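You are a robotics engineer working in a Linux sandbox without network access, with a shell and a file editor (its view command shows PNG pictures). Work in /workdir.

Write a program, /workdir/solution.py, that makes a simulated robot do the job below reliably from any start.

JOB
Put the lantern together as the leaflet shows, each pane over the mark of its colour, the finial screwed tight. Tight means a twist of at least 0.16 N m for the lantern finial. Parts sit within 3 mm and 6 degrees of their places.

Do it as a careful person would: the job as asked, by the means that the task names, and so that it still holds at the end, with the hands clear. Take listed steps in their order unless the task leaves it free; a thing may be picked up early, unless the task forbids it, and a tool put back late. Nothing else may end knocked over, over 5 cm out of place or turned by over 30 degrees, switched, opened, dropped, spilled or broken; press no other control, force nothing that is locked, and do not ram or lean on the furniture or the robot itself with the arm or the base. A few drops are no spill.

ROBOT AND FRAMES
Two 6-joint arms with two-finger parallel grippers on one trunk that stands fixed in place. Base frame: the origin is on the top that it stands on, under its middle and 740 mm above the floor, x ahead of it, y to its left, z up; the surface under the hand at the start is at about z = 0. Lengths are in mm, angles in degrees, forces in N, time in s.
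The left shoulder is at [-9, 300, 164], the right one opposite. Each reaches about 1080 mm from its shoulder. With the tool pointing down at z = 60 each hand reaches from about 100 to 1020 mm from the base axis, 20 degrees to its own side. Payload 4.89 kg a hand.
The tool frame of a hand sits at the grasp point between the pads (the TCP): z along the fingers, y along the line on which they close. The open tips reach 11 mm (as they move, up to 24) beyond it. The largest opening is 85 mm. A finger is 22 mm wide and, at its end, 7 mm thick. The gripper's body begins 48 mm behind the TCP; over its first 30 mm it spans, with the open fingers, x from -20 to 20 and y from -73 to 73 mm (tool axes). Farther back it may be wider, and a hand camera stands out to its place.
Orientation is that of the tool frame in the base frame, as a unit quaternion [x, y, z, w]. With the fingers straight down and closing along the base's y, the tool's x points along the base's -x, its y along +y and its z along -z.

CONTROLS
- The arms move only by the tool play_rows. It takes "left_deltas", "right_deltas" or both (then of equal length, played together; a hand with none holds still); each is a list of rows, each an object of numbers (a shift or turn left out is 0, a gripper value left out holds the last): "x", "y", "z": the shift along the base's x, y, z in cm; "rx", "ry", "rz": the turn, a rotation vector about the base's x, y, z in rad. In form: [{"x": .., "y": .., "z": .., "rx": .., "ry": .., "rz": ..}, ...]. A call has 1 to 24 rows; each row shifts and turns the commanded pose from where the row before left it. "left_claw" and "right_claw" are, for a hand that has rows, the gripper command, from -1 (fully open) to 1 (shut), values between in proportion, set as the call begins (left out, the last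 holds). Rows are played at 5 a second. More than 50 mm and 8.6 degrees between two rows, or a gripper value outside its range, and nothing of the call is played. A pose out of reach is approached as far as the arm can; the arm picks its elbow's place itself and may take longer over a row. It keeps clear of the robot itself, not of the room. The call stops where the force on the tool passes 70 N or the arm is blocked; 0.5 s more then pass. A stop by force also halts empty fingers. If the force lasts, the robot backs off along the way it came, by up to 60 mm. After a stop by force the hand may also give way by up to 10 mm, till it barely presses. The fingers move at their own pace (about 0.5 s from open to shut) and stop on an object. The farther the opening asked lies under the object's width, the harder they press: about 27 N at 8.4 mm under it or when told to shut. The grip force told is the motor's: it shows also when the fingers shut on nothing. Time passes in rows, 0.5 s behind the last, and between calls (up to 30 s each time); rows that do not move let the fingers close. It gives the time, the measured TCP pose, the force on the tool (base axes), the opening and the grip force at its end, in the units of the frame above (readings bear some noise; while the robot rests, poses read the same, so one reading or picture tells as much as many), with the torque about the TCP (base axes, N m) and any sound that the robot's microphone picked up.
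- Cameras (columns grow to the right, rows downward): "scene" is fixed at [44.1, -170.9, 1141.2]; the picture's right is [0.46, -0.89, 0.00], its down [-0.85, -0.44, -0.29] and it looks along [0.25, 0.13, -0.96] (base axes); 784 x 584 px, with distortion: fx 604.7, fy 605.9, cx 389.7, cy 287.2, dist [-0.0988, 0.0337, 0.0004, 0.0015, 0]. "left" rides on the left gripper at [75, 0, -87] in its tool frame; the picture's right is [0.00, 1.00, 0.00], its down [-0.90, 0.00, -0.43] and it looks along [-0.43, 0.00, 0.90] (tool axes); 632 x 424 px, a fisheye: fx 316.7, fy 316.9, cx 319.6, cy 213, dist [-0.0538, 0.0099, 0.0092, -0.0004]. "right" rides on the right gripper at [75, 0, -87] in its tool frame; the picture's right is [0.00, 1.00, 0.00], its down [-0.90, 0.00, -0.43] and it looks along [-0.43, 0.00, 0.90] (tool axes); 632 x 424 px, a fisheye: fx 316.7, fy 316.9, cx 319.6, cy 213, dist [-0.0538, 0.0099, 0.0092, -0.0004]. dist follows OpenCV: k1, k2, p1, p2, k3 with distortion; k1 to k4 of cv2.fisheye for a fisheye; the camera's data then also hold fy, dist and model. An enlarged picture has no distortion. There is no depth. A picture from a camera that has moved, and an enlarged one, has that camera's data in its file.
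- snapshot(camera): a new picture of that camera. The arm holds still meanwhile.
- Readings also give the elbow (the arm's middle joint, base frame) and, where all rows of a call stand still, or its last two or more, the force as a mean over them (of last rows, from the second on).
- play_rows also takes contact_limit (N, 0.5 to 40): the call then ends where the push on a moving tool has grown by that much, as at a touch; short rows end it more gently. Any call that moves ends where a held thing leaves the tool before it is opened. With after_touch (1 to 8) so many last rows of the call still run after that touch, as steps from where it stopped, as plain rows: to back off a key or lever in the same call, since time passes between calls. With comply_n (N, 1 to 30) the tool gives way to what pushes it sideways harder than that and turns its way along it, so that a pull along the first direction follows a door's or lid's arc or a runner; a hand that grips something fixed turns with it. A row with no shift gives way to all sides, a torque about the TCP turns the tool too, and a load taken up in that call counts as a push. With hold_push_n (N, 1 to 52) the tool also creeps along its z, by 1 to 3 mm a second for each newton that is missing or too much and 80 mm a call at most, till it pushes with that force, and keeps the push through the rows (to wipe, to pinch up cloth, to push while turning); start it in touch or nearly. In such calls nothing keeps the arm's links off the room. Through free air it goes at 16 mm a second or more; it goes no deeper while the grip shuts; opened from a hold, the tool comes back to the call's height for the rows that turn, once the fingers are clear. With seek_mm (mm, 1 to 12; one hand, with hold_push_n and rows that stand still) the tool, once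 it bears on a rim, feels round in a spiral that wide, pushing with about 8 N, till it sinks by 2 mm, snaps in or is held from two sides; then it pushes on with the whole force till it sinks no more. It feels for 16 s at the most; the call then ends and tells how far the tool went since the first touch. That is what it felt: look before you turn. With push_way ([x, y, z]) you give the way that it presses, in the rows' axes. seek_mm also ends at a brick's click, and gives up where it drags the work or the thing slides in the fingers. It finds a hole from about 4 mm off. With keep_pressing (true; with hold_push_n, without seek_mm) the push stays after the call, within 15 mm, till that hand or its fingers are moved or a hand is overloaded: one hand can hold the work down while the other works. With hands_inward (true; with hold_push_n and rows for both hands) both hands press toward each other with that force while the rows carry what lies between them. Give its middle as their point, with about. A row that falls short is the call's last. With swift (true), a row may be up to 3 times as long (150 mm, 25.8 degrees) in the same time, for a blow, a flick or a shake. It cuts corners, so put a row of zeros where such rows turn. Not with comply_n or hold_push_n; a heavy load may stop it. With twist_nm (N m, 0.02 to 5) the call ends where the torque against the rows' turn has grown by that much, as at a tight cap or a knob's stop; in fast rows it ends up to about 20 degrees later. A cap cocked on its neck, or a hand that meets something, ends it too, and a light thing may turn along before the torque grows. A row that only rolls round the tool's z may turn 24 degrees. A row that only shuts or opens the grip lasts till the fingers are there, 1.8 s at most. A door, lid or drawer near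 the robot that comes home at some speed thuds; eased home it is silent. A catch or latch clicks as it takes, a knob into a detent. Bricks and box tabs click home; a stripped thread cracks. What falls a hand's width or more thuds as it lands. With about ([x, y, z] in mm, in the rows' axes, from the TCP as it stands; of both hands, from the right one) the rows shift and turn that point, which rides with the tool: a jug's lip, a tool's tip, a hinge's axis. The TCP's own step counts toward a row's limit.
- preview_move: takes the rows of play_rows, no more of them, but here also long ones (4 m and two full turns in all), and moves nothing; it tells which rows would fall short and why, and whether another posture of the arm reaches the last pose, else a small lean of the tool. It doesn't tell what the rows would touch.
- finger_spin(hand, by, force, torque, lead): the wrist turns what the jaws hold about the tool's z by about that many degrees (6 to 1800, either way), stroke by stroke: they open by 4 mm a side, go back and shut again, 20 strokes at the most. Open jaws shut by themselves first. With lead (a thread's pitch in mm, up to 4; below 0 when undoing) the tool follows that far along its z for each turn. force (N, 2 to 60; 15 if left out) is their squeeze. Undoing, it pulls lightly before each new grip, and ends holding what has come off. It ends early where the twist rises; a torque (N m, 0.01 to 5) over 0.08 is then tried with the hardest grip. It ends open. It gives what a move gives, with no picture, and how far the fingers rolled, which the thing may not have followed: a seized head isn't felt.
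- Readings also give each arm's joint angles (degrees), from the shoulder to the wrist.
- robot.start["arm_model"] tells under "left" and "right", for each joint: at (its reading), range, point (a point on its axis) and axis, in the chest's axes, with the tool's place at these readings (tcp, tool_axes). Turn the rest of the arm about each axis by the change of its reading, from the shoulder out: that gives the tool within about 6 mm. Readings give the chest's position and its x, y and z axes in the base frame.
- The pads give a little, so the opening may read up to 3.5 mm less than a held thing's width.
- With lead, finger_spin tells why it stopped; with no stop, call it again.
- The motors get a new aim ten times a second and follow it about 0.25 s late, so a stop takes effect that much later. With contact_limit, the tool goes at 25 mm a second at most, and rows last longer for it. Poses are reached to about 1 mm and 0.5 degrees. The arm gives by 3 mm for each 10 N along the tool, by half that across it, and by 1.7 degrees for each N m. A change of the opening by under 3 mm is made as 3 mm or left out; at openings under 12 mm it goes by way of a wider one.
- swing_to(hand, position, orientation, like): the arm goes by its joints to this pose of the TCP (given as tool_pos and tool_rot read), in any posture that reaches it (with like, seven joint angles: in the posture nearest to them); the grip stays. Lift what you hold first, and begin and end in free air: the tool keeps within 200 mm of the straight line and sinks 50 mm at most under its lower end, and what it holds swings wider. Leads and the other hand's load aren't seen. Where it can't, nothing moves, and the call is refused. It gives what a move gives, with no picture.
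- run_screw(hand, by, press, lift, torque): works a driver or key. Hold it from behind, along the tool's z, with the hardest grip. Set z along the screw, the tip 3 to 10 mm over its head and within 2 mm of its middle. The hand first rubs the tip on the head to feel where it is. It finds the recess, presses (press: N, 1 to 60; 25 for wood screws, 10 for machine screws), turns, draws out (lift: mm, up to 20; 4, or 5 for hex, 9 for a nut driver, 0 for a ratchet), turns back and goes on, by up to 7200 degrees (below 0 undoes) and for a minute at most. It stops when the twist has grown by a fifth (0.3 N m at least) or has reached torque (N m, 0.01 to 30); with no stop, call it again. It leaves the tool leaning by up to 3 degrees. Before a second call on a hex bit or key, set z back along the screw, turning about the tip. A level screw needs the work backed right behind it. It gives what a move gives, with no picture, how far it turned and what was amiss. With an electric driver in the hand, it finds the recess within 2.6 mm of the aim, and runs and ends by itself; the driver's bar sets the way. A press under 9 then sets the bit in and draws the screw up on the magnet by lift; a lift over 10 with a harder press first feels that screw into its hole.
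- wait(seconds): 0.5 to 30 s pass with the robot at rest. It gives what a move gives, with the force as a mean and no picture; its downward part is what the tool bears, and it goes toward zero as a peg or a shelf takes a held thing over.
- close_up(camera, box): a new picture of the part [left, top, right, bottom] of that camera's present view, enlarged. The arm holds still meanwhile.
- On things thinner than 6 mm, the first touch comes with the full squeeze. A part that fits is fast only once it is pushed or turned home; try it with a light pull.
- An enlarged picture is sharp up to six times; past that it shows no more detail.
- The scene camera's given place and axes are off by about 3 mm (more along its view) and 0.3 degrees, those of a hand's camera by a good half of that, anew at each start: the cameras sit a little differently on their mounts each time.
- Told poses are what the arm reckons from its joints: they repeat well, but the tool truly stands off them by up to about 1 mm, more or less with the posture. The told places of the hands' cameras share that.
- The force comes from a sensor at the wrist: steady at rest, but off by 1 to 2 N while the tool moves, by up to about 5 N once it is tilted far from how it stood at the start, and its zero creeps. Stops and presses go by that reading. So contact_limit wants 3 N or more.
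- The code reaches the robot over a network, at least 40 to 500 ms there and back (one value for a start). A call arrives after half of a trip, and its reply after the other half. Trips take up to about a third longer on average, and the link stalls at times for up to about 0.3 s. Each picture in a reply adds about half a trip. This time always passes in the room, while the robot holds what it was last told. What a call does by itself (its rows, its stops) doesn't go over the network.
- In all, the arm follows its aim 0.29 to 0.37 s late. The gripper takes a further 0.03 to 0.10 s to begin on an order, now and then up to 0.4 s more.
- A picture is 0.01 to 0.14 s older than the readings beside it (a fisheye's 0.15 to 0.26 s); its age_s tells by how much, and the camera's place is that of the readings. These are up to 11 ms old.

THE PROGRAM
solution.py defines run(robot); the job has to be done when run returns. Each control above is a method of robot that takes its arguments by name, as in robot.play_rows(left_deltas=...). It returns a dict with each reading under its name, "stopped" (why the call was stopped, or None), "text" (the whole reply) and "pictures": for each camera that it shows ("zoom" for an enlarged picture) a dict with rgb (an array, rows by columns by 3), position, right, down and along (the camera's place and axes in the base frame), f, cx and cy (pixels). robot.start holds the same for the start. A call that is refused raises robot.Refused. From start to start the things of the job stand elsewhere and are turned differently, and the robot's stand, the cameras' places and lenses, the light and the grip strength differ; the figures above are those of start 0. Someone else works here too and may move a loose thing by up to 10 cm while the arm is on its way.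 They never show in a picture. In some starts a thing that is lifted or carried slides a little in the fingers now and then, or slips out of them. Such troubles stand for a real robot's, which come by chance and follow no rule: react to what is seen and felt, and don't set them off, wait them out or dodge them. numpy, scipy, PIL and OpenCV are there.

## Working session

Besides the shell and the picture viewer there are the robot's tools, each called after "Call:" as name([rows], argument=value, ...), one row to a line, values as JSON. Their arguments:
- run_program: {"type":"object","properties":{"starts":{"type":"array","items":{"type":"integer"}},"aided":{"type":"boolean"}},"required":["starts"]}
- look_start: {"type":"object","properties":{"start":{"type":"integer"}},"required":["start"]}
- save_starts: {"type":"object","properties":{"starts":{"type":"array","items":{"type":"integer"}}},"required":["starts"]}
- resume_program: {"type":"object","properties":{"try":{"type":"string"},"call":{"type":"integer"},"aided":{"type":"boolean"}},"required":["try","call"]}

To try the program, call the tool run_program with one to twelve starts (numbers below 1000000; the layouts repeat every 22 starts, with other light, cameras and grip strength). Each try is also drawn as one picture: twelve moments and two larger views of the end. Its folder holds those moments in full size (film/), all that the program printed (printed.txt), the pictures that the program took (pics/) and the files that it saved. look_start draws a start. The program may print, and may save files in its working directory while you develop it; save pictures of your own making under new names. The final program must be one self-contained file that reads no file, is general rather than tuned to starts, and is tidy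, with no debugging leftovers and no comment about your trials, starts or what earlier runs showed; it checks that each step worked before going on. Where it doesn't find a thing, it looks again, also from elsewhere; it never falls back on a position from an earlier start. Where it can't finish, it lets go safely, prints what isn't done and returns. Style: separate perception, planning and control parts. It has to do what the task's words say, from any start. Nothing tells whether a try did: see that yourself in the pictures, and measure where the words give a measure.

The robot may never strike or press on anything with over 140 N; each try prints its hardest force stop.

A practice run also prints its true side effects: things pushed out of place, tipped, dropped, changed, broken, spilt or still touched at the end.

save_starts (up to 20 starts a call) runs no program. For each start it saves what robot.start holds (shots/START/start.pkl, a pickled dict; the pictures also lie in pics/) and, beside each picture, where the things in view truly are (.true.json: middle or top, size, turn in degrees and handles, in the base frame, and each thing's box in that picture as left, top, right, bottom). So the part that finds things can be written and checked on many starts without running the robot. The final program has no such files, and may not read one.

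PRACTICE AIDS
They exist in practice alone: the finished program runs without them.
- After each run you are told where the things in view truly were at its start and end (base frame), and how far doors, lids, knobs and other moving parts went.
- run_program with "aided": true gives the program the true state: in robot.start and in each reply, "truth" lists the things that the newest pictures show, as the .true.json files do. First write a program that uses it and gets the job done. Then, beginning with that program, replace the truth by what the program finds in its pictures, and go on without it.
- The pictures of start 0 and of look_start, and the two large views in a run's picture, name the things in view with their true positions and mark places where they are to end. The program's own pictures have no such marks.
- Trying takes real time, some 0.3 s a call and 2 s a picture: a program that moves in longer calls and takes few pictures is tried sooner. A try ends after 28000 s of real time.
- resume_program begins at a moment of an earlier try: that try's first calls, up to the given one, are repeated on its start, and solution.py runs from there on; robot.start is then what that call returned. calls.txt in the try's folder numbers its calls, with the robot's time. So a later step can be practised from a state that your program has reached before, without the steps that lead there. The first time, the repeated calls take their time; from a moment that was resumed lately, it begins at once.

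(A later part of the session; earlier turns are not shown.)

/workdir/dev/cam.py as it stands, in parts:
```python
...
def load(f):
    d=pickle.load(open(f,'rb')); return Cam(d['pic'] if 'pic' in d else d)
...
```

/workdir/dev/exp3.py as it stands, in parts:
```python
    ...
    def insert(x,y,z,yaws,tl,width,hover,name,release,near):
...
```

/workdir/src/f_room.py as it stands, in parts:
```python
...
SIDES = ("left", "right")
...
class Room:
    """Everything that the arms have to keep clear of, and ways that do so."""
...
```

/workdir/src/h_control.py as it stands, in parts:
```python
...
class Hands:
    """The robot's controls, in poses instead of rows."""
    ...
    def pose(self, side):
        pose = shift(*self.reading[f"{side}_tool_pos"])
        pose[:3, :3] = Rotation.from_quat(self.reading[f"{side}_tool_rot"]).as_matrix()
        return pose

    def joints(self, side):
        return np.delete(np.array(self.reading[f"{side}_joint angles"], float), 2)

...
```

Call:
run_program(starts=[28,29,30,31,32,33,34,35], aided=true)

```text
start 28: the program ran to its end; ended at 85 s after 35 calls; force stops 0; side effects: none; picture: runs/028_start28/film.png
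truly, at the start (base frame, mm): lantern frame middle [313.0, 198.0, 58.0], turned 6.0 degrees; lantern pane middle [249.0, 21.0, 58.0], turned 36.0 degrees; lantern pane middle [388.0, 386.0, 58.0], turned 9.0 degrees; lantern roof middle [305.0, 673.0, 61.0], turned 93.0 degrees; lantern pane middle [396.0, 339.0, 58.0], turned 9.0 degrees; lantern pane middle [221.0, 60.0, 58.0], turned 36.0 degrees; lantern candle middle [166.0, -269.0, 36.0], turned 171.0 degrees; lantern pane middle [381.0, 434.0, 58.0], turned 9.0 degrees; lantern pane middle [277.0, -18.0, 58.0], turned 36.0 degrees; lantern pane middle [374.0, 481.0, 58.0], turned 9.0 degrees; candle cup middle [414.0, -194.0, 15.0], turned 87.0 degrees; lantern dome middle [334.0, -322.0, 17.0], turned 4.0 degrees; lantern pane middle [305.0, -57.0, 58.0], turned 36.0 degrees; lantern finial middle [493.0, -6.0, 13.0], turned -3.0 degrees; pane holder middle [263.0, 1.0, 14.0], turned -54.0 degrees; leaflet middle [607.0, 317.0, 133.0], turned -108.0 degrees
truly, at the end (base frame, mm): lantern frame middle [313.0, 198.0, 58.0], turned 6.0 degrees; lantern pane middle [249.0, 21.0, 58.0], turned 36.0 degrees; lantern pane middle [388.0, 386.0, 58.0], turned 9.0 degrees; lantern roof middle [305.0, 673.0, 61.0], turned 93.0 degrees; lantern pane middle [396.0, 339.0, 58.0], turned 9.0 degrees; lantern pane middle [221.0, 60.0, 58.0], turned 36.0 degrees; lantern candle middle [166.0, -269.0, 36.0], turned 171.0 degrees; lantern pane middle [381.0, 434.0, 58.0], turned 9.0 degrees; lantern pane middle [277.0, -18.0, 58.0], turned 36.0 degrees; lantern pane middle [374.0, 481.0, 58.0], turned 9.0 degrees; candle cup middle [414.0, -194.0, 15.0], turned 87.0 degrees; lantern dome middle [334.0, -322.0,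 17.0], turned 4.0 degrees; lantern pane middle [305.0, -57.0, 58.0], turned 36.0 degrees; lantern finial middle [493.0, -6.0, 13.0], turned -3.0 degrees; pane holder middle [385.0, 410.0, 14.0], turned -81.0 degrees; leaflet middle [607.0, 317.0, 133.0], turned -108.0 degrees

start 29: the program crashed; ended at 8 s after 2 calls; force stops 0; side effects: none; picture: runs/028_start29/film.png
truly, at the start (base frame, mm): lantern frame middle [243.0, 174.0, 58.0], turned -86.0 degrees; lantern pane middle [280.0, 3.0, 58.0], turned -3.0 degrees; lantern pane middle [187.0, 360.0, 58.0], turned -16.0 degrees; lantern roof middle [193.0, 654.0, 61.0], turned 84.0 degrees; lantern pane middle [174.0, 313.0, 58.0], turned -16.0 degrees; lantern pane middle [282.0, 51.0, 58.0], turned -3.0 degrees; lantern candle middle [324.0, -238.0, 36.0], turned 141.0 degrees; lantern pane middle [200.0, 406.0, 58.0], turned -16.0 degrees; lantern pane middle [278.0, -45.0, 58.0], turned -3.0 degrees; lantern pane middle [213.0, 452.0, 58.0], turned -16.0 degrees; candle cup middle [489.0, -9.0, 15.0], turned -163.0 degrees; lantern dome middle [416.0, -206.0, 17.0], turned 170.0 degrees; lantern pane middle [275.0, -93.0, 58.0], turned -3.0 degrees; lantern finial middle [85.0, -2.0, 13.0], turned -136.0 degrees; pane holder middle [279.0, -21.0, 14.0], turned -93.0 degrees; leaflet middle [530.0, 323.0, 133.0], turned -93.0 degrees
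truly, at the end (base frame, mm): lantern frame middle [243.0, 174.0, 58.0], turned -86.0 degrees; lantern pane middle [280.0, 3.0, 58.0], turned -3.0 degrees; lantern pane middle [187.0, 360.0, 58.0], turned -16.0 degrees; lantern roof middle [193.0, 654.0, 61.0], turned 84.0 degrees; lantern pane middle [176.0, 318.0, 57.0], turned -16.0 degrees; lantern pane middle [282.0, 51.0, 58.0], turned -3.0 degrees; lantern candle middle [324.0, -238.0, 36.0], turned 141.0 degrees; lantern pane middle [200.0, 406.0, 58.0], turned -16.0 degrees; lantern pane middle [278.0, -45.0, 58.0], turned -3.0 degrees; lantern pane middle [213.0, 452.0, 58.0], turned -16.0 degrees; candle cup middle [489.0, -9.0, 15.0], turned -163.0 degrees; lantern dome middle [416.0, -206.0, 17.0], turned 170.0 degrees; lantern pane middle [275.0, -93.0, 58.0], turned -3.0 degrees; pane holder middle [279.0, -21.0, 14.0], turned -93.0 degrees; leaflet middle [530.0, 323.0, 133.0], turned -93.0 degrees
Traceback (most recent call last):
  File "solution.py", line 1799, in run
    _plain_run(_Robot(robot))
    ~~~~~~~~~~^^^^^^^^^^^^^^^
  File "solution.py", line 1809, in _plain_run
    mover.try_to_go(side, room.arms[side].joints(shift(z=max(0, 370 - pose[2, 3])) @ pose))
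    ~~~~~~~~~~~~~~~^^^^^^^^^^^^^^^^^^^^^^^^^^^^^^^^^^^^^^^^^^^^^^^^^^^^^^^^^^^^^^^^^^^^^^^^
  File "solution.py", line 1743, in outer
    out = inner(*a, **k)
  File "solution.py", line 1363, in try_to_go
    self.check(self.hands.follow(side, self.room.arms[side].poses(way), opening))
    ~~~~~~~~~~^^^^^^^^^^^^^^^^^^^^^^^^^^^^^^^^^^^^^^^^^^^^^^^^^^^^^^^^^^^^^^^^^^^
  File "solution.py", line 1351, in check
    raise Setback(stopped)
<run_path>.Setback: stopped in row 13 (left hand): the arm was blocked; the commanded pose is now the measured one

start 30: the program ran to its end; ended at 90 s after 36 calls; force stops 0; side effects: none; picture: runs/028_start30/film.png
truly, at the start (base frame, mm): lantern frame middle [280.0, -78.0, 58.0], turned 82.0 degrees; lantern pane middle [275.0, -251.0, 58.0], turned 0.0 degrees; lantern pane middle [267.0, 178.0, 58.0], turned -15.0 degrees; lantern roof middle [423.0, 419.0, 61.0], turned -126.0 degrees; lantern pane middle [254.0, 132.0, 58.0], turned -15.0 degrees; lantern pane middle [275.0, -203.0, 58.0], turned 0.0 degrees; lantern candle middle [384.0, -209.0, 36.0], turned 134.0 degrees; lantern pane middle [279.0, 224.0, 58.0], turned -15.0 degrees; lantern pane middle [275.0, -299.0, 58.0], turned 0.0 degrees; lantern pane middle [291.0, 271.0, 58.0], turned -15.0 degrees; lantern dome middle [479.0, -443.0, 17.0], turned -113.0 degrees; lantern pane middle [275.0, -347.0, 58.0], turned 0.0 degrees; lantern finial middle [309.0, -515.0, 13.0], turned 100.0 degrees; leaflet middle [610.0, 26.0, 133.0], turned -99.0 degrees
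truly, at the end (base frame, mm): lantern frame middle [280.0, -78.0, 58.0], turned 82.0 degrees; lantern pane middle [275.0, -251.0, 58.0], turned 0.0 degrees; lantern pane middle [267.0, 178.0, 58.0], turned -15.0 degrees; lantern roof middle [423.0, 419.0, 61.0], turned -126.0 degrees; lantern pane middle [254.0, 132.0, 58.0], turned -15.0 degrees; lantern pane middle [275.0, -203.0, 58.0], turned 0.0 degrees; lantern candle middle [384.0, -209.0, 36.0], turned 134.0 degrees; lantern pane middle [279.0, 224.0, 58.0], turned -15.0 degrees; lantern pane middle [275.0, -299.0, 58.0], turned 0.0 degrees; lantern pane middle [291.0, 271.0, 58.0], turned -15.0 degrees; candle cup middle [129.0, -306.0, 15.0], turned 25.0 degrees; lantern dome middle [479.0, -443.0, 17.0], turned -113.0 degrees; lantern pane middle [275.0, -347.0, 58.0], turned 0.0 degrees; lantern finial middle [309.0, -515.0, 13.0], turned 100.0 degrees; pane holder middle [273.0, 201.0, 14.0], turned -105.0 degrees; pane holder middle [275.0, -275.0, 14.0], turned -90.0 degrees

start 31: the program ran to its end; ended at 83 s after 35 calls; force stops 0; side effects: none; picture: runs/028_start31/film.png
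truly, at the start (base frame, mm): lantern frame middle [343.0, -117.0, 58.0], turned -8.0 degrees; lantern pane middle [280.0, -299.0, 58.0], turned -4.0 degrees; lantern pane middle [332.0, 78.0, 58.0], turned 12.0 degrees; lantern roof middle [350.0, 364.0, 61.0], turned -94.0 degrees; lantern pane middle [342.0, 31.0, 58.0], turned 12.0 degrees; lantern pane middle [283.0, -251.0, 58.0], turned -4.0 degrees; lantern candle middle [455.0, -266.0, 36.0], turned 150.0 degrees; lantern pane middle [322.0, 125.0, 58.0], turned 12.0 degrees; lantern pane middle [277.0, -347.0, 58.0], turned -4.0 degrees; lantern pane middle [312.0, 172.0, 58.0], turned 12.0 degrees; candle cup middle [368.0, -331.0, 15.0], turned -6.0 degrees; lantern dome middle [183.0, -211.0, 17.0], turned -103.0 degrees; lantern pane middle [274.0, -395.0, 58.0], turned -4.0 degrees; lantern finial middle [300.0, -448.0, 13.0], turned 88.0 degrees; leaflet middle [639.0, -108.0, 133.0], turned -97.0 degrees; pane holder middle [279.0, -323.0, 14.0], turned -94.0 degrees
truly, at the end (base frame, mm): lantern frame middle [343.0, -117.0, 58.0], turned -8.0 degrees; lantern pane middle [280.0, -299.0, 58.0], turned -4.0 degrees; lantern pane middle [332.0, 78.0, 58.0], turned 12.0 degrees; lantern roof middle [350.0, 364.0, 61.0], turned -94.0 degrees; lantern pane middle [342.0, 31.0, 58.0], turned 12.0 degrees; lantern pane middle [283.0, -251.0, 58.0], turned -4.0 degrees; lantern candle middle [455.0, -266.0, 36.0], turned 150.0 degrees; lantern pane middle [322.0, 125.0, 58.0], turned 12.0 degrees; lantern pane middle [277.0, -347.0, 58.0], turned -4.0 degrees; lantern pane middle [312.0, 172.0, 58.0], turned 12.0 degrees; candle cup middle [368.0, -331.0, 15.0], turned -6.0 degrees; lantern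 dome middle [183.0, -211.0, 17.0], turned -103.0 degrees; lantern pane middle [274.0, -395.0, 58.0], turned -4.0 degrees; lantern finial middle [300.0, -448.0, 13.0], turned 88.0 degrees; pane holder middle [327.0, 101.0, 14.0], turned -78.0 degrees; pane holder middle [279.0, -323.0, 14.0], turned -94.0 degrees

start 32: the program ran to its end; ended at 86 s after 35 calls; force stops 0; side effects: none; picture: runs/028_start32/film.png
truly, at the start (base frame, mm): lantern frame middle [218.0, 208.0, 58.0], turned 55.0 degrees; lantern pane middle [224.0, -7.0, 58.0], turned -6.0 degrees; lantern pane middle [275.0, 401.0, 58.0], turned 0.0 degrees; lantern roof middle [200.0, 649.0, 61.0], turned 7.0 degrees; lantern pane middle [275.0, 353.0, 58.0], turned 0.0 degrees; lantern pane middle [229.0, 40.0, 58.0], turned -6.0 degrees; lantern candle middle [510.0, -313.0, 36.0], turned 9.0 degrees; lantern pane middle [275.0, 449.0, 58.0], turned 0.0 degrees; lantern pane middle [219.0, -55.0, 58.0], turned -6.0 degrees; lantern pane middle [275.0, 497.0, 58.0], turned 0.0 degrees; candle cup middle [499.0, -39.0, 15.0], turned 178.0 degrees; lantern dome middle [417.0, -226.0, 17.0], turned -39.0 degrees; lantern pane middle [215.0, -103.0, 58.0], turned -6.0 degrees; lantern finial middle [412.0, 8.0, 13.0], turned -43.0 degrees; pane holder middle [275.0, 425.0, 14.0], turned -90.0 degrees; leaflet middle [578.0, 296.0, 133.0], turned -104.0 degrees
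truly, at the end (base frame, mm): lantern frame middle [218.0, 208.0, 58.0], turned 55.0 degrees; lantern pane middle [224.0, -7.0, 58.0], turned -6.0 degrees; lantern pane middle [275.0, 401.0, 58.0], turned 0.0 degrees; lantern roof middle [200.0, 649.0, 61.0], turned 7.0 degrees; lantern pane middle [275.0, 353.0, 58.0], turned 0.0 degrees; lantern pane middle [229.0, 40.0, 58.0], turned -6.0 degrees; lantern candle middle [510.0, -313.0, 36.0], turned 9.0 degrees; lantern pane middle [275.0, 449.0, 58.0], turned 0.0 degrees; lantern pane middle [219.0, -55.0, 58.0], turned -6.0 degrees; lantern pane middle [275.0, 497.0, 58.0], turned 0.0 degrees; candle cup middle [499.0, -39.0, 15.0], turned 178.0 degrees; lantern dome middle [417.0, -226.0, 17.0], turned -39.0 degrees; lantern pane middle [215.0, -103.0, 58.0], turned -6.0 degrees; lantern finial middle [412.0, 8.0, 13.0], turned -43.0 degrees; leaflet middle [578.0, 296.0, 133.0], turned -104.0 degrees; pane holder middle [222.0, -31.0, 14.0], turned -96.0 degrees

start 33: the program ran to its end; ended at 85 s after 36 calls; force stops 0; side effects: none; picture: runs/028_start33/film.png
truly, at the start (base frame, mm): lantern frame middle [344.0, 3.0, 58.0], turned 99.0 degrees; lantern pane middle [249.0, -203.0, 58.0], turned -2.0 degrees; lantern pane middle [166.0, 169.0, 58.0], turned 12.0 degrees; lantern roof middle [301.0, 410.0, 61.0], turned -62.0 degrees; lantern pane middle [175.0, 122.0, 58.0], turned 12.0 degrees; lantern pane middle [251.0, -155.0, 58.0], turned -2.0 degrees; lantern candle middle [415.0, -198.0, 36.0], turned -141.0 degrees; lantern pane middle [156.0, 216.0, 58.0], turned 12.0 degrees; lantern pane middle [247.0, -251.0, 58.0], turned -2.0 degrees; lantern pane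 middle [146.0, 263.0, 58.0], turned 12.0 degrees; candle cup middle [66.0, -254.0, 15.0], turned -52.0 degrees; lantern dome middle [450.0, -387.0, 17.0], turned 103.0 degrees; lantern pane middle [245.0, -299.0, 58.0], turned -2.0 degrees; lantern finial middle [343.0, -281.0, 13.0], turned 17.0 degrees; leaflet middle [579.0, 17.0, 133.0], turned -89.0 degrees
truly, at the end (base frame, mm): lantern frame middle [344.0, 3.0, 58.0], turned 99.0 degrees; lantern pane middle [249.0, -203.0, 58.0], turned -2.0 degrees; lantern pane middle [166.0, 169.0, 58.0], turned 12.0 degrees; lantern roof middle [301.0, 410.0, 61.0], turned -62.0 degrees; lantern pane middle [175.0, 122.0, 58.0], turned 12.0 degrees; lantern pane middle [251.0, -155.0, 58.0], turned -2.0 degrees; lantern candle middle [415.0, -198.0, 36.0], turned -141.0 degrees; lantern pane middle [156.0, 216.0, 58.0], turned 12.0 degrees; lantern pane middle [247.0, -251.0, 58.0], turned -2.0 degrees; lantern pane middle [146.0, 263.0, 58.0], turned 12.0 degrees; candle cup middle [66.0, -254.0, 15.0], turned -52.0 degrees; lantern dome middle [450.0, -387.0, 17.0], turned 103.0 degrees; lantern pane middle [245.0, -299.0, 58.0], turned -2.0 degrees; lantern finial middle [343.0, -281.0, 13.0], turned 17.0 degrees; pane holder middle [248.0, -227.0, 14.0], turned -92.0 degrees

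start 34: the program ran to its end; ended at 77 s after 34 calls; force stops 0; side effects: none; picture: runs/028_start34/film.png
truly, at the start (base frame, mm): lantern frame middle [235.0, -156.0, 58.0], turned 13.0 degrees; lantern pane middle [279.0, -352.0, 58.0], turned 37.0 degrees; lantern pane middle [136.0, 53.0, 58.0], turned 20.0 degrees; lantern roof middle [270.0, 374.0, 61.0], turned -117.0 degrees; lantern pane middle [152.0, 8.0, 58.0], turned 20.0 degrees; lantern pane middle [250.0, -314.0, 58.0], turned 37.0 degrees; lantern candle middle [75.0, -671.0, 36.0], turned 6.0 degrees; lantern pane middle [119.0, 98.0, 58.0], turned 20.0 degrees; lantern pane middle [308.0, -391.0, 58.0], turned 37.0 degrees; lantern pane middle [103.0, 143.0, 58.0], turned 20.0 degrees; candle cup middle [496.0, -605.0, 15.0], turned -154.0 degrees; lantern dome middle [412.0, -527.0, 17.0], turned -66.0 degrees; lantern pane middle [337.0, -429.0, 58.0], turned 37.0 degrees; lantern finial middle [144.0, -582.0, 13.0], turned -28.0 degrees; leaflet middle [509.0, -173.0, 133.0], turned -84.0 degrees; pane holder middle [293.0, -371.0, 14.0], turned -53.0 degrees
truly, at the end (base frame, mm): lantern frame middle [235.0, -156.0, 58.0], turned 13.0 degrees; lantern pane middle [279.0, -352.0, 58.0], turned 37.0 degrees; lantern pane middle [136.0, 53.0, 58.0], turned 20.0 degrees; lantern roof middle [270.0, 374.0, 61.0], turned -117.0 degrees; lantern pane middle [152.0, 8.0, 58.0], turned 20.0 degrees; lantern pane middle [250.0, -314.0, 58.0], turned 37.0 degrees; lantern candle middle [75.0, -671.0, 36.0], turned 6.0 degrees; lantern pane middle [119.0, 98.0, 58.0], turned 20.0 degrees; lantern pane middle [308.0, -391.0, 58.0], turned 37.0 degrees;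 lantern pane middle [103.0, 143.0, 58.0], turned 20.0 degrees; candle cup middle [496.0, -605.0, 15.0], turned -154.0 degrees; lantern dome middle [412.0, -527.0, 17.0], turned -66.0 degrees; lantern pane middle [337.0, -429.0, 58.0], turned 37.0 degrees; lantern finial middle [144.0, -582.0, 13.0], turned -28.0 degrees; pane holder middle [127.0, 76.0, 14.0], turned -70.0 degrees; pane holder middle [293.0, -371.0, 14.0], turned -53.0 degrees

start 35: the program ran to its end; ended at 87 s after 35 calls; force stops 0; side effects: none; picture: runs/028_start35/film.png
truly, at the start (base frame, mm): lantern frame middle [257.0, 118.0, 58.0], turned 95.0 degrees; lantern pane middle [230.0, -68.0, 58.0], turned 0.0 degrees; lantern pane middle [302.0, 337.0, 58.0], turned -17.0 degrees; lantern roof middle [300.0, 623.0, 61.0], turned -24.0 degrees; lantern pane middle [288.0, 291.0, 58.0], turned -17.0 degrees; lantern pane middle [231.0, -20.0, 58.0], turned 0.0 degrees; lantern candle middle [373.0, -248.0, 36.0], turned 125.0 degrees; lantern pane middle [316.0, 383.0, 58.0], turned -17.0 degrees; lantern pane middle [230.0, -116.0, 58.0], turned 0.0 degrees; lantern pane middle [331.0, 428.0, 58.0], turned -17.0 degrees; candle cup middle [175.0, -337.0, 15.0], turned 118.0 degrees; lantern dome middle [256.0, -236.0, 17.0], turned 96.0 degrees; lantern pane middle [230.0, -164.0, 58.0], turned 0.0 degrees; leaflet middle [518.0, 67.0, 133.0], turned -85.0 degrees; pane holder middle [230.0, -92.0, 14.0], turned -90.0 degrees; pane holder middle [309.0, 360.0, 14.0], turned -107.0 degrees
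truly, at the end (base frame, mm): lantern frame middle [257.0, 118.0, 58.0], turned 95.0 degrees; lantern pane middle [230.0, -68.0, 58.0], turned 0.0 degrees; lantern pane middle [302.0, 337.0, 58.0], turned -17.0 degrees; lantern roof middle [300.0, 623.0, 61.0], turned -24.0 degrees; lantern pane middle [288.0, 291.0, 58.0], turned -17.0 degrees; lantern pane middle [231.0, -20.0, 58.0], turned 0.0 degrees; lantern candle middle [373.0, -248.0, 36.0], turned 125.0 degrees; lantern pane middle [316.0, 383.0, 58.0], turned -17.0 degrees; lantern pane middle [230.0, -116.0, 58.0], turned 0.0 degrees; lantern pane middle [331.0, 428.0, 58.0], turned -17.0 degrees; candle cup middle [175.0, -337.0, 15.0], turned 118.0 degrees; lantern dome middle [256.0, -236.0, 17.0], turned 96.0 degrees; lantern pane middle [230.0, -164.0, 58.0], turned 0.0 degrees; lantern finial middle [75.0, -161.0, 13.0], turned 122.0 degrees; pane holder middle [230.0, -92.0, 14.0], turned -90.0 degrees; pane holder middle [309.0, 360.0, 14.0], turned -107.0 degrees
```

```bash
cd /workdir && cat runs/028_start29/log.txt; cat runs/028_start29/calls.txt; ls runs/028_start29/ runs/028_start29/film; python3 - <<'E'
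import pickle
s=pickle.load(open('shots/29/start.pkl','rb'))
for k,v in s.items():
    if k not in('pictures','text','arm_model'): print(k,v)
E
```

```text
[2]   STOP play_rows stopped in row 13 (left hand): the arm was blocked; the commanded pose is now the measured one None
[2]   !try_to_go Setback stopped in row 13 (left hand): the arm was blocked; the commanded pose is now the measured one
1 4.7 s play_rows
2 7.8 s play_rows
runs/028_start29/:
calls.txt
dump.pkl
film
film.png
log.txt
pics
printed.txt
solution.py

runs/028_start29/film:
00_0s.png
01_0s.png
02_0s.png
03_8s.png
04_8s.png
05_8s.png
06_8s.png
07_8s.png
08_8s.png
09_8s.png
10_8s.png
11_8s.png
stopped None
t 0.0
left_tool_pos [71.7, 907.4, 304.5]
left_tool_rot [0.0, 1.0, 0.0, -0.001]
left_force [0.0, 0.0, 0.0]
left_ft_torque [0.0, 0.0, 0.0]
left_width 85.2
left_grip_force 0.0
left_joint angles [107.4, -87.6, 0.0, 66.0, -21.6, 89.9, 107.3]
left_elbow [179.8, 827.1, 181.8]
right_tool_pos [473.7, 26.1, 266.8]
right_tool_rot [-0.001, 1.0, 0.0, 0.001]
right_force [0.0, 0.0, 0.0]
right_ft_torque [0.0, 0.0, 0.0]
right_width 85.2
right_grip_force 0.1
right_joint angles [34.5, 14.6, 0.0, 85.2, 99.9, 90.1, 34.3]
right_elbow [144.0, -353.9, 575.1]
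chest position [0.0, 0.0, 164.0]
chest axes [[1.0, 0.0, 0.0], [0.0, 1.0, 0.0], [0.0, 0.0, 1.0]]
```

View /workdir/runs/028_start29/film.png

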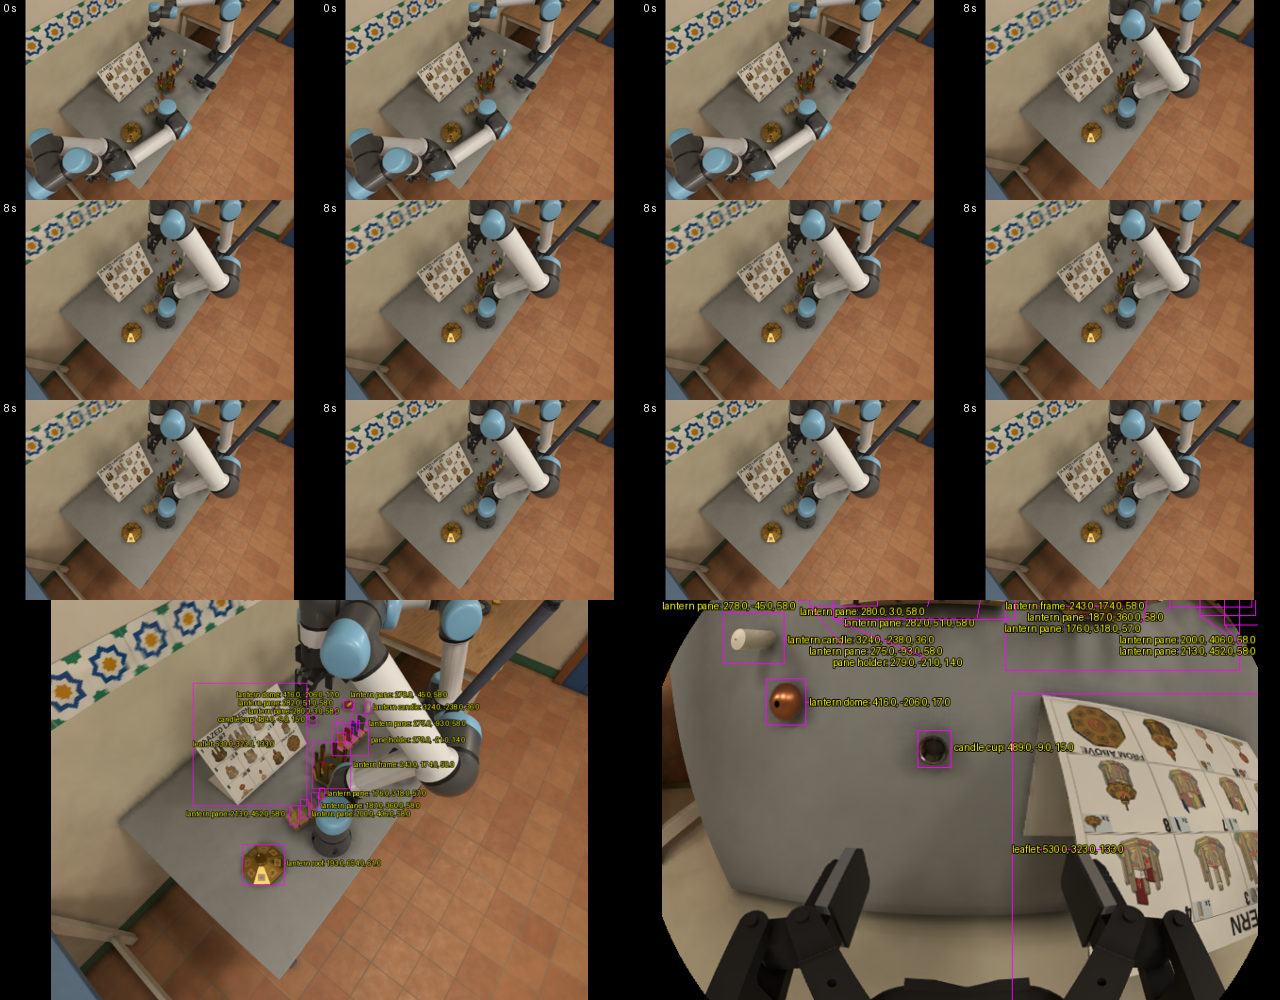

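```bash
cd /workdir && python3 - <<'E'
import pickle,sys
sys.path.insert(0,'dev')
from lib import *
np.set_printoptions(suppress=True,linewidth=200,precision=0)
for n in sorted(range(40),key=lambda n:(n%22,n)):
    s=pickle.load(open(f'shots/{n}/start.pkl','rb'))
    class R: start=s
    h=Hands(R); room=Room(s)
    out=f'{n:2d} L{n%22:2d} '
    for side in SIDES:
        q=h.joints(side); q2=room.arms[side].joints(h.pose(side))
        out+=f'{side} {q} tcp{h.pose(side)[:3,3]} {"ODD" if not np.abs(q-q2).max()<3 else ""} | '
    print(out)
print(room.arms['left'].limits, room.arms['right'].limits)
E
```

```text
 0 L 0 left [30. 22. 65. 87. 90. 30.] tcp[560. -22. 333.]  | right [-24.  -8. 111. 103.  90. -24.] tcp[ 499. -465.  256.]  | 
22 L 0 left [29.  8. 89. 97. 90. 29.] tcp[473.  35. 298.]  | right [-32. -17. 104.  87.  90. -33.] tcp[ 444. -506.  350.]  | 
 1 L 1 left [17.  8. 88. 96. 90. 17.] tcp[546. 128. 301.]  | right [ 0. 15. 84. 99. 90.  0.] tcp[ 654. -282.  272.]  | 
23 L 1 left [ 9.  6. 89. 95. 90.  9.] tcp[567. 203. 312.]  | right [ 0. 15. 84. 99. 90.  0.] tcp[ 654. -282.  272.]  | 
 2 L 2 left [44. 11. 77. 88. 90. 44.] tcp[381. -74. 349.]  | right [-31.  -9.  99.  89.  90. -31.] tcp[ 491. -524.  345.]  | 
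24 L 2 left [34. 14. 84. 98. 90. 34.] tcp[474. -18. 283.]  | right [-36.  -1. 103. 102.  90. -36.] tcp[ 525. -588.  270.]  | 
 3 L 3 left [ 10.   1. 100. 102.  90.  10.] tcp[524. 203. 269.]  | right [-1. 16. 82. 99. 90. -1.] tcp[ 670. -300.  269.]  | 
25 L 3 left [ -3.   3.  99. 102.  90.  -3.] tcp[574. 312. 265.]  | right [11.  2. 90. 92. 90. 11.] tcp[ 528. -190.  332.]  | 
 4 L 4 left [25. 16. 71. 88. 90. 25.] tcp[559.  44. 347.]  | right [-22.   7.  94. 102.  90. -22.] tcp[ 609. -497.  263.]  | 
26 L 4 left [21. 12. 80. 93. 90. 21.] tcp[554.  87. 319.]  | right [-62.  50.  34.  84.  90. -62.] tcp[  565. -1076.   234.]  | 
 5 L 5 left [-13. -14. 104.  91.  90. -13.] tcp[471. 378. 331.]  | right [32. 11. 85. 96. 90. 32.] tcp[475.  -4. 298.]  | 
27 L 5 left [-13.   1.  90.  92.  90. -13.] tcp[580. 404. 336.]  | right [30.  9. 78. 87. 90. 31.] tcp[475. -20. 360.]  | 
 6 L 6 left [-30. -20. 115.  94.  90. -30.] tcp[423. 478. 290.]  | right [38.  4. 84. 89. 90. 38.] tcp[389.  12. 353.]  | 
28 L 6 left [-31. -13. 104.  91.  90. -31.] tcp[467. 506. 329.]  | right [ 33.  13.  87. 100.  90.  33.] tcp[475.   7. 268.]  | 
 7 L 7 left [ -1. -43. 128.  85.  90.  -1.] tcp[260. 288. 265.]  | right [39.  6. 86. 92. 90. 39.] tcp[388.  22. 335.]  | 
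29 L 7 left [107. -88.  66. -22.  90. 107.] tcp[ 72. 907. 304.] ODD | right [ 34.  15.  85. 100.  90.  34.] tcp[474.  26. 267.]  | 
 8 L 8 left [ 14.   6.  96. 102.  90.  14.] tcp[537. 161. 262.]  | right [-2. 16. 83. 99. 90. -2.] tcp[ 669. -312.  267.]  | 
30 L 8 left [ 4. 13. 80. 92. 90.  4.] tcp[632. 241. 321.]  | right [-5. 13. 83. 96. 90. -5.] tcp[ 655. -342.  298.]  | 
 9 L 9 left [14.  5. 86. 91. 90. 14.] tcp[538. 160. 339.]  | right [-17.  -3.  94.  90.  90. -17.] tcp[ 548. -427.  344.]  | 
31 L 9 left [25.  3. 84. 88. 90. 25.] tcp[468.  79. 363.]  | right [  0.  -9. 101.  93.  90.   1.] tcp[ 485. -282.  324.]  | 
10 L10 left [ -3. -46. 127.  82.  90.  -3.] tcp[251. 296. 278.]  | right [33. 12. 86. 99. 90. 33.] tcp[476.   5. 278.]  | 
32 L10 left [-10. -52. 131.  79.  90. -10.] tcp[229. 314. 257.]  | right [33. 13. 81. 93. 90. 33.] tcp[475.  14. 313.]  | 
11 L11 left [  1.  -7. 109. 101.  90.   1.] tcp[487. 279. 267.]  | right [ 0. 15. 84. 99. 90.  0.] tcp[ 653. -282.  272.]  | 
33 L11 left [ 2. -1. 96. 95. 90.  2.] tcp[540. 272. 315.]  | right [ 0. 15. 84. 99. 90.  0.] tcp[ 654. -282.  272.]  | 
12 L12 left [40. 20. 73. 94. 90. 40.] tcp[466. -93. 296.]  | right [-42. -14. 108.  94.  90. -42.] tcp[ 440. -577.  306.]  | 
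34 L12 left [42.  8. 82. 91. 90. 41.] tcp[385. -48. 338.]  | right [-41. -19. 106.  87.  90. -41.] tcp[ 414. -550.  346.]  | 
13 L13 left [-44. -10. 108.  97.  90. -44.] tcp[451. 606. 289.]  | right [41.  7. 83. 90. 90. 41.] tcp[387.  38. 343.]  | 
35 L13 left [-30. -13. 100.  87.  90. -30.] tcp[473. 503. 357.]  | right [31. 10. 88. 99. 90. 31.] tcp[474. -15. 281.]  | 
14 L14 left [ 1. 12. 85. 97. 90.  1.] tcp[636. 276. 288.]  | right [  4.  -5. 105. 100.  90.   4.] tcp[ 501. -253.  277.]  | 
36 L14 left [ 9. -1. 91. 90. 90.  9.] tcp[519. 212. 347.]  | right [ 2. -8. 99. 92. 90.  2.] tcp[ 491. -270.  333.]  | 
15 L15 left [ 20.  12.  88. 100.  90.  20.] tcp[554.  93. 266.]  | right [-14.   5.  84.  90.  90. -14.] tcp[ 609. -420.  348.]  | 
37 L15 left [29.  7. 89. 96. 90. 29.] tcp[473.  40. 303.]  | right [-12.   2.  95.  98.  90. -12.] tcp[ 582. -398.  295.]  | 
16 L16 left [-12.  -8. 103.  94.  90. -12.] tcp[509. 381. 312.]  | right [23. 15. 83. 98. 90. 23.] tcp[558. -60. 279.]  | 
38 L16 left [-6.  1. 88. 89. 90. -6.] tcp[568. 342. 355.]  | right [ 16.   8.  94. 102.  90.  16.] tcp[ 543. -140.  259.]  | 
17 L17 left [-16.   6.  87.  93.  90. -16.] tcp[613. 440. 325.]  | right [20. 11. 85. 95. 90. 20.] tcp[ 551. -104.  303.]  | 
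39 L17 left [-21.   4.  91.  95.  90. -21.] tcp[594. 481. 311.]  | right [24. 16. 74. 90. 90. 24.] tcp[559. -47. 333.]  | 
18 L18 left [14.  4. 85. 89. 90. 14.] tcp[537. 163. 351.]  | right [ 2. -8. 96. 89. 90.  2.] tcp[ 489. -274.  353.]  | 
19 L19 left [-39.  -6. 100.  94.  90. -39.] tcp[492. 594. 318.]  | right [41.  8. 83. 91. 90. 41.] tcp[386.  45. 335.]  | 
20 L20 left [-44. -21. 115.  94.  90. -44.] tcp[396. 556. 290.]  | right [34. 14. 81. 94. 90. 34.] tcp[474.  22. 308.]  | 
21 L21 left [18. 23. 76. 99. 90. 18.] tcp[640.  96. 255.]  | right [-14.  -8. 101.  94.  90. -14.] tcp[ 514. -391.  318.]  | 
[[-170.  170.]
 [ -95.  112.]
 [   2.  164.]
 [ -66.  273.]
 [-170.  170.]
 [-175.  175.]] [[-170.  170.]
 [ -95.  112.]
 [   2.  164.]
 [ -66.  273.]
 [-170.  170.]
 [-175.  175.]]
```

Call:
save_starts(starts=[51,73,95,117,139,161,54,76,98,120,142,164,48,70,92,114,56,78,100,122])

```text
shots/51: start.pkl, pics/000_scene.true.json, pics/000_right.true.json, pics/000_left.true.json
shots/73: start.pkl, pics/000_scene.true.json, pics/000_right.true.json, pics/000_left.true.json
shots/95: start.pkl, pics/000_scene.true.json, pics/000_right.true.json, pics/000_left.true.json
shots/117: start.pkl, pics/000_scene.true.json, pics/000_right.true.json, pics/000_left.true.json
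shots/139: start.pkl, pics/000_scene.true.json, pics/000_right.true.json, pics/000_left.true.json
shots/161: start.pkl, pics/000_scene.true.json, pics/000_right.true.json, pics/000_left.true.json
shots/54: start.pkl, pics/000_scene.true.json, pics/000_right.true.json, pics/000_left.true.json
shots/76: start.pkl, pics/000_scene.true.json, pics/000_right.true.json, pics/000_left.true.json
shots/98: start.pkl, pics/000_scene.true.json, pics/000_right.true.json, pics/000_left.true.json
shots/120: start.pkl, pics/000_scene.true.json, pics/000_right.true.json, pics/000_left.true.json
shots/142: start.pkl, pics/000_scene.true.json, pics/000_right.true.json, pics/000_left.true.json
shots/164: start.pkl, pics/000_scene.true.json, pics/000_right.true.json, pics/000_left.true.json
shots/48: start.pkl, pics/000_scene.true.json, pics/000_right.true.json, pics/000_left.true.json
shots/70: start.pkl, pics/000_scene.true.json, pics/000_right.true.json, pics/000_left.true.json
shots/92: start.pkl, pics/000_scene.true.json, pics/000_right.true.json, pics/000_left.true.json
shots/114: start.pkl, pics/000_scene.true.json, pics/000_right.true.json, pics/000_left.true.json
shots/56: start.pkl, pics/000_scene.true.json, pics/000_right.true.json, pics/000_left.true.json
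shots/78: start.pkl, pics/000_scene.true.json, pics/000_right.true.json, pics/000_left.true.json
shots/100: start.pkl, pics/000_scene.true.json, pics/000_right.true.json, pics/000_left.true.json
shots/122: start.pkl, pics/000_scene.true.json, pics/000_right.true.json, pics/000_left.true.json
```

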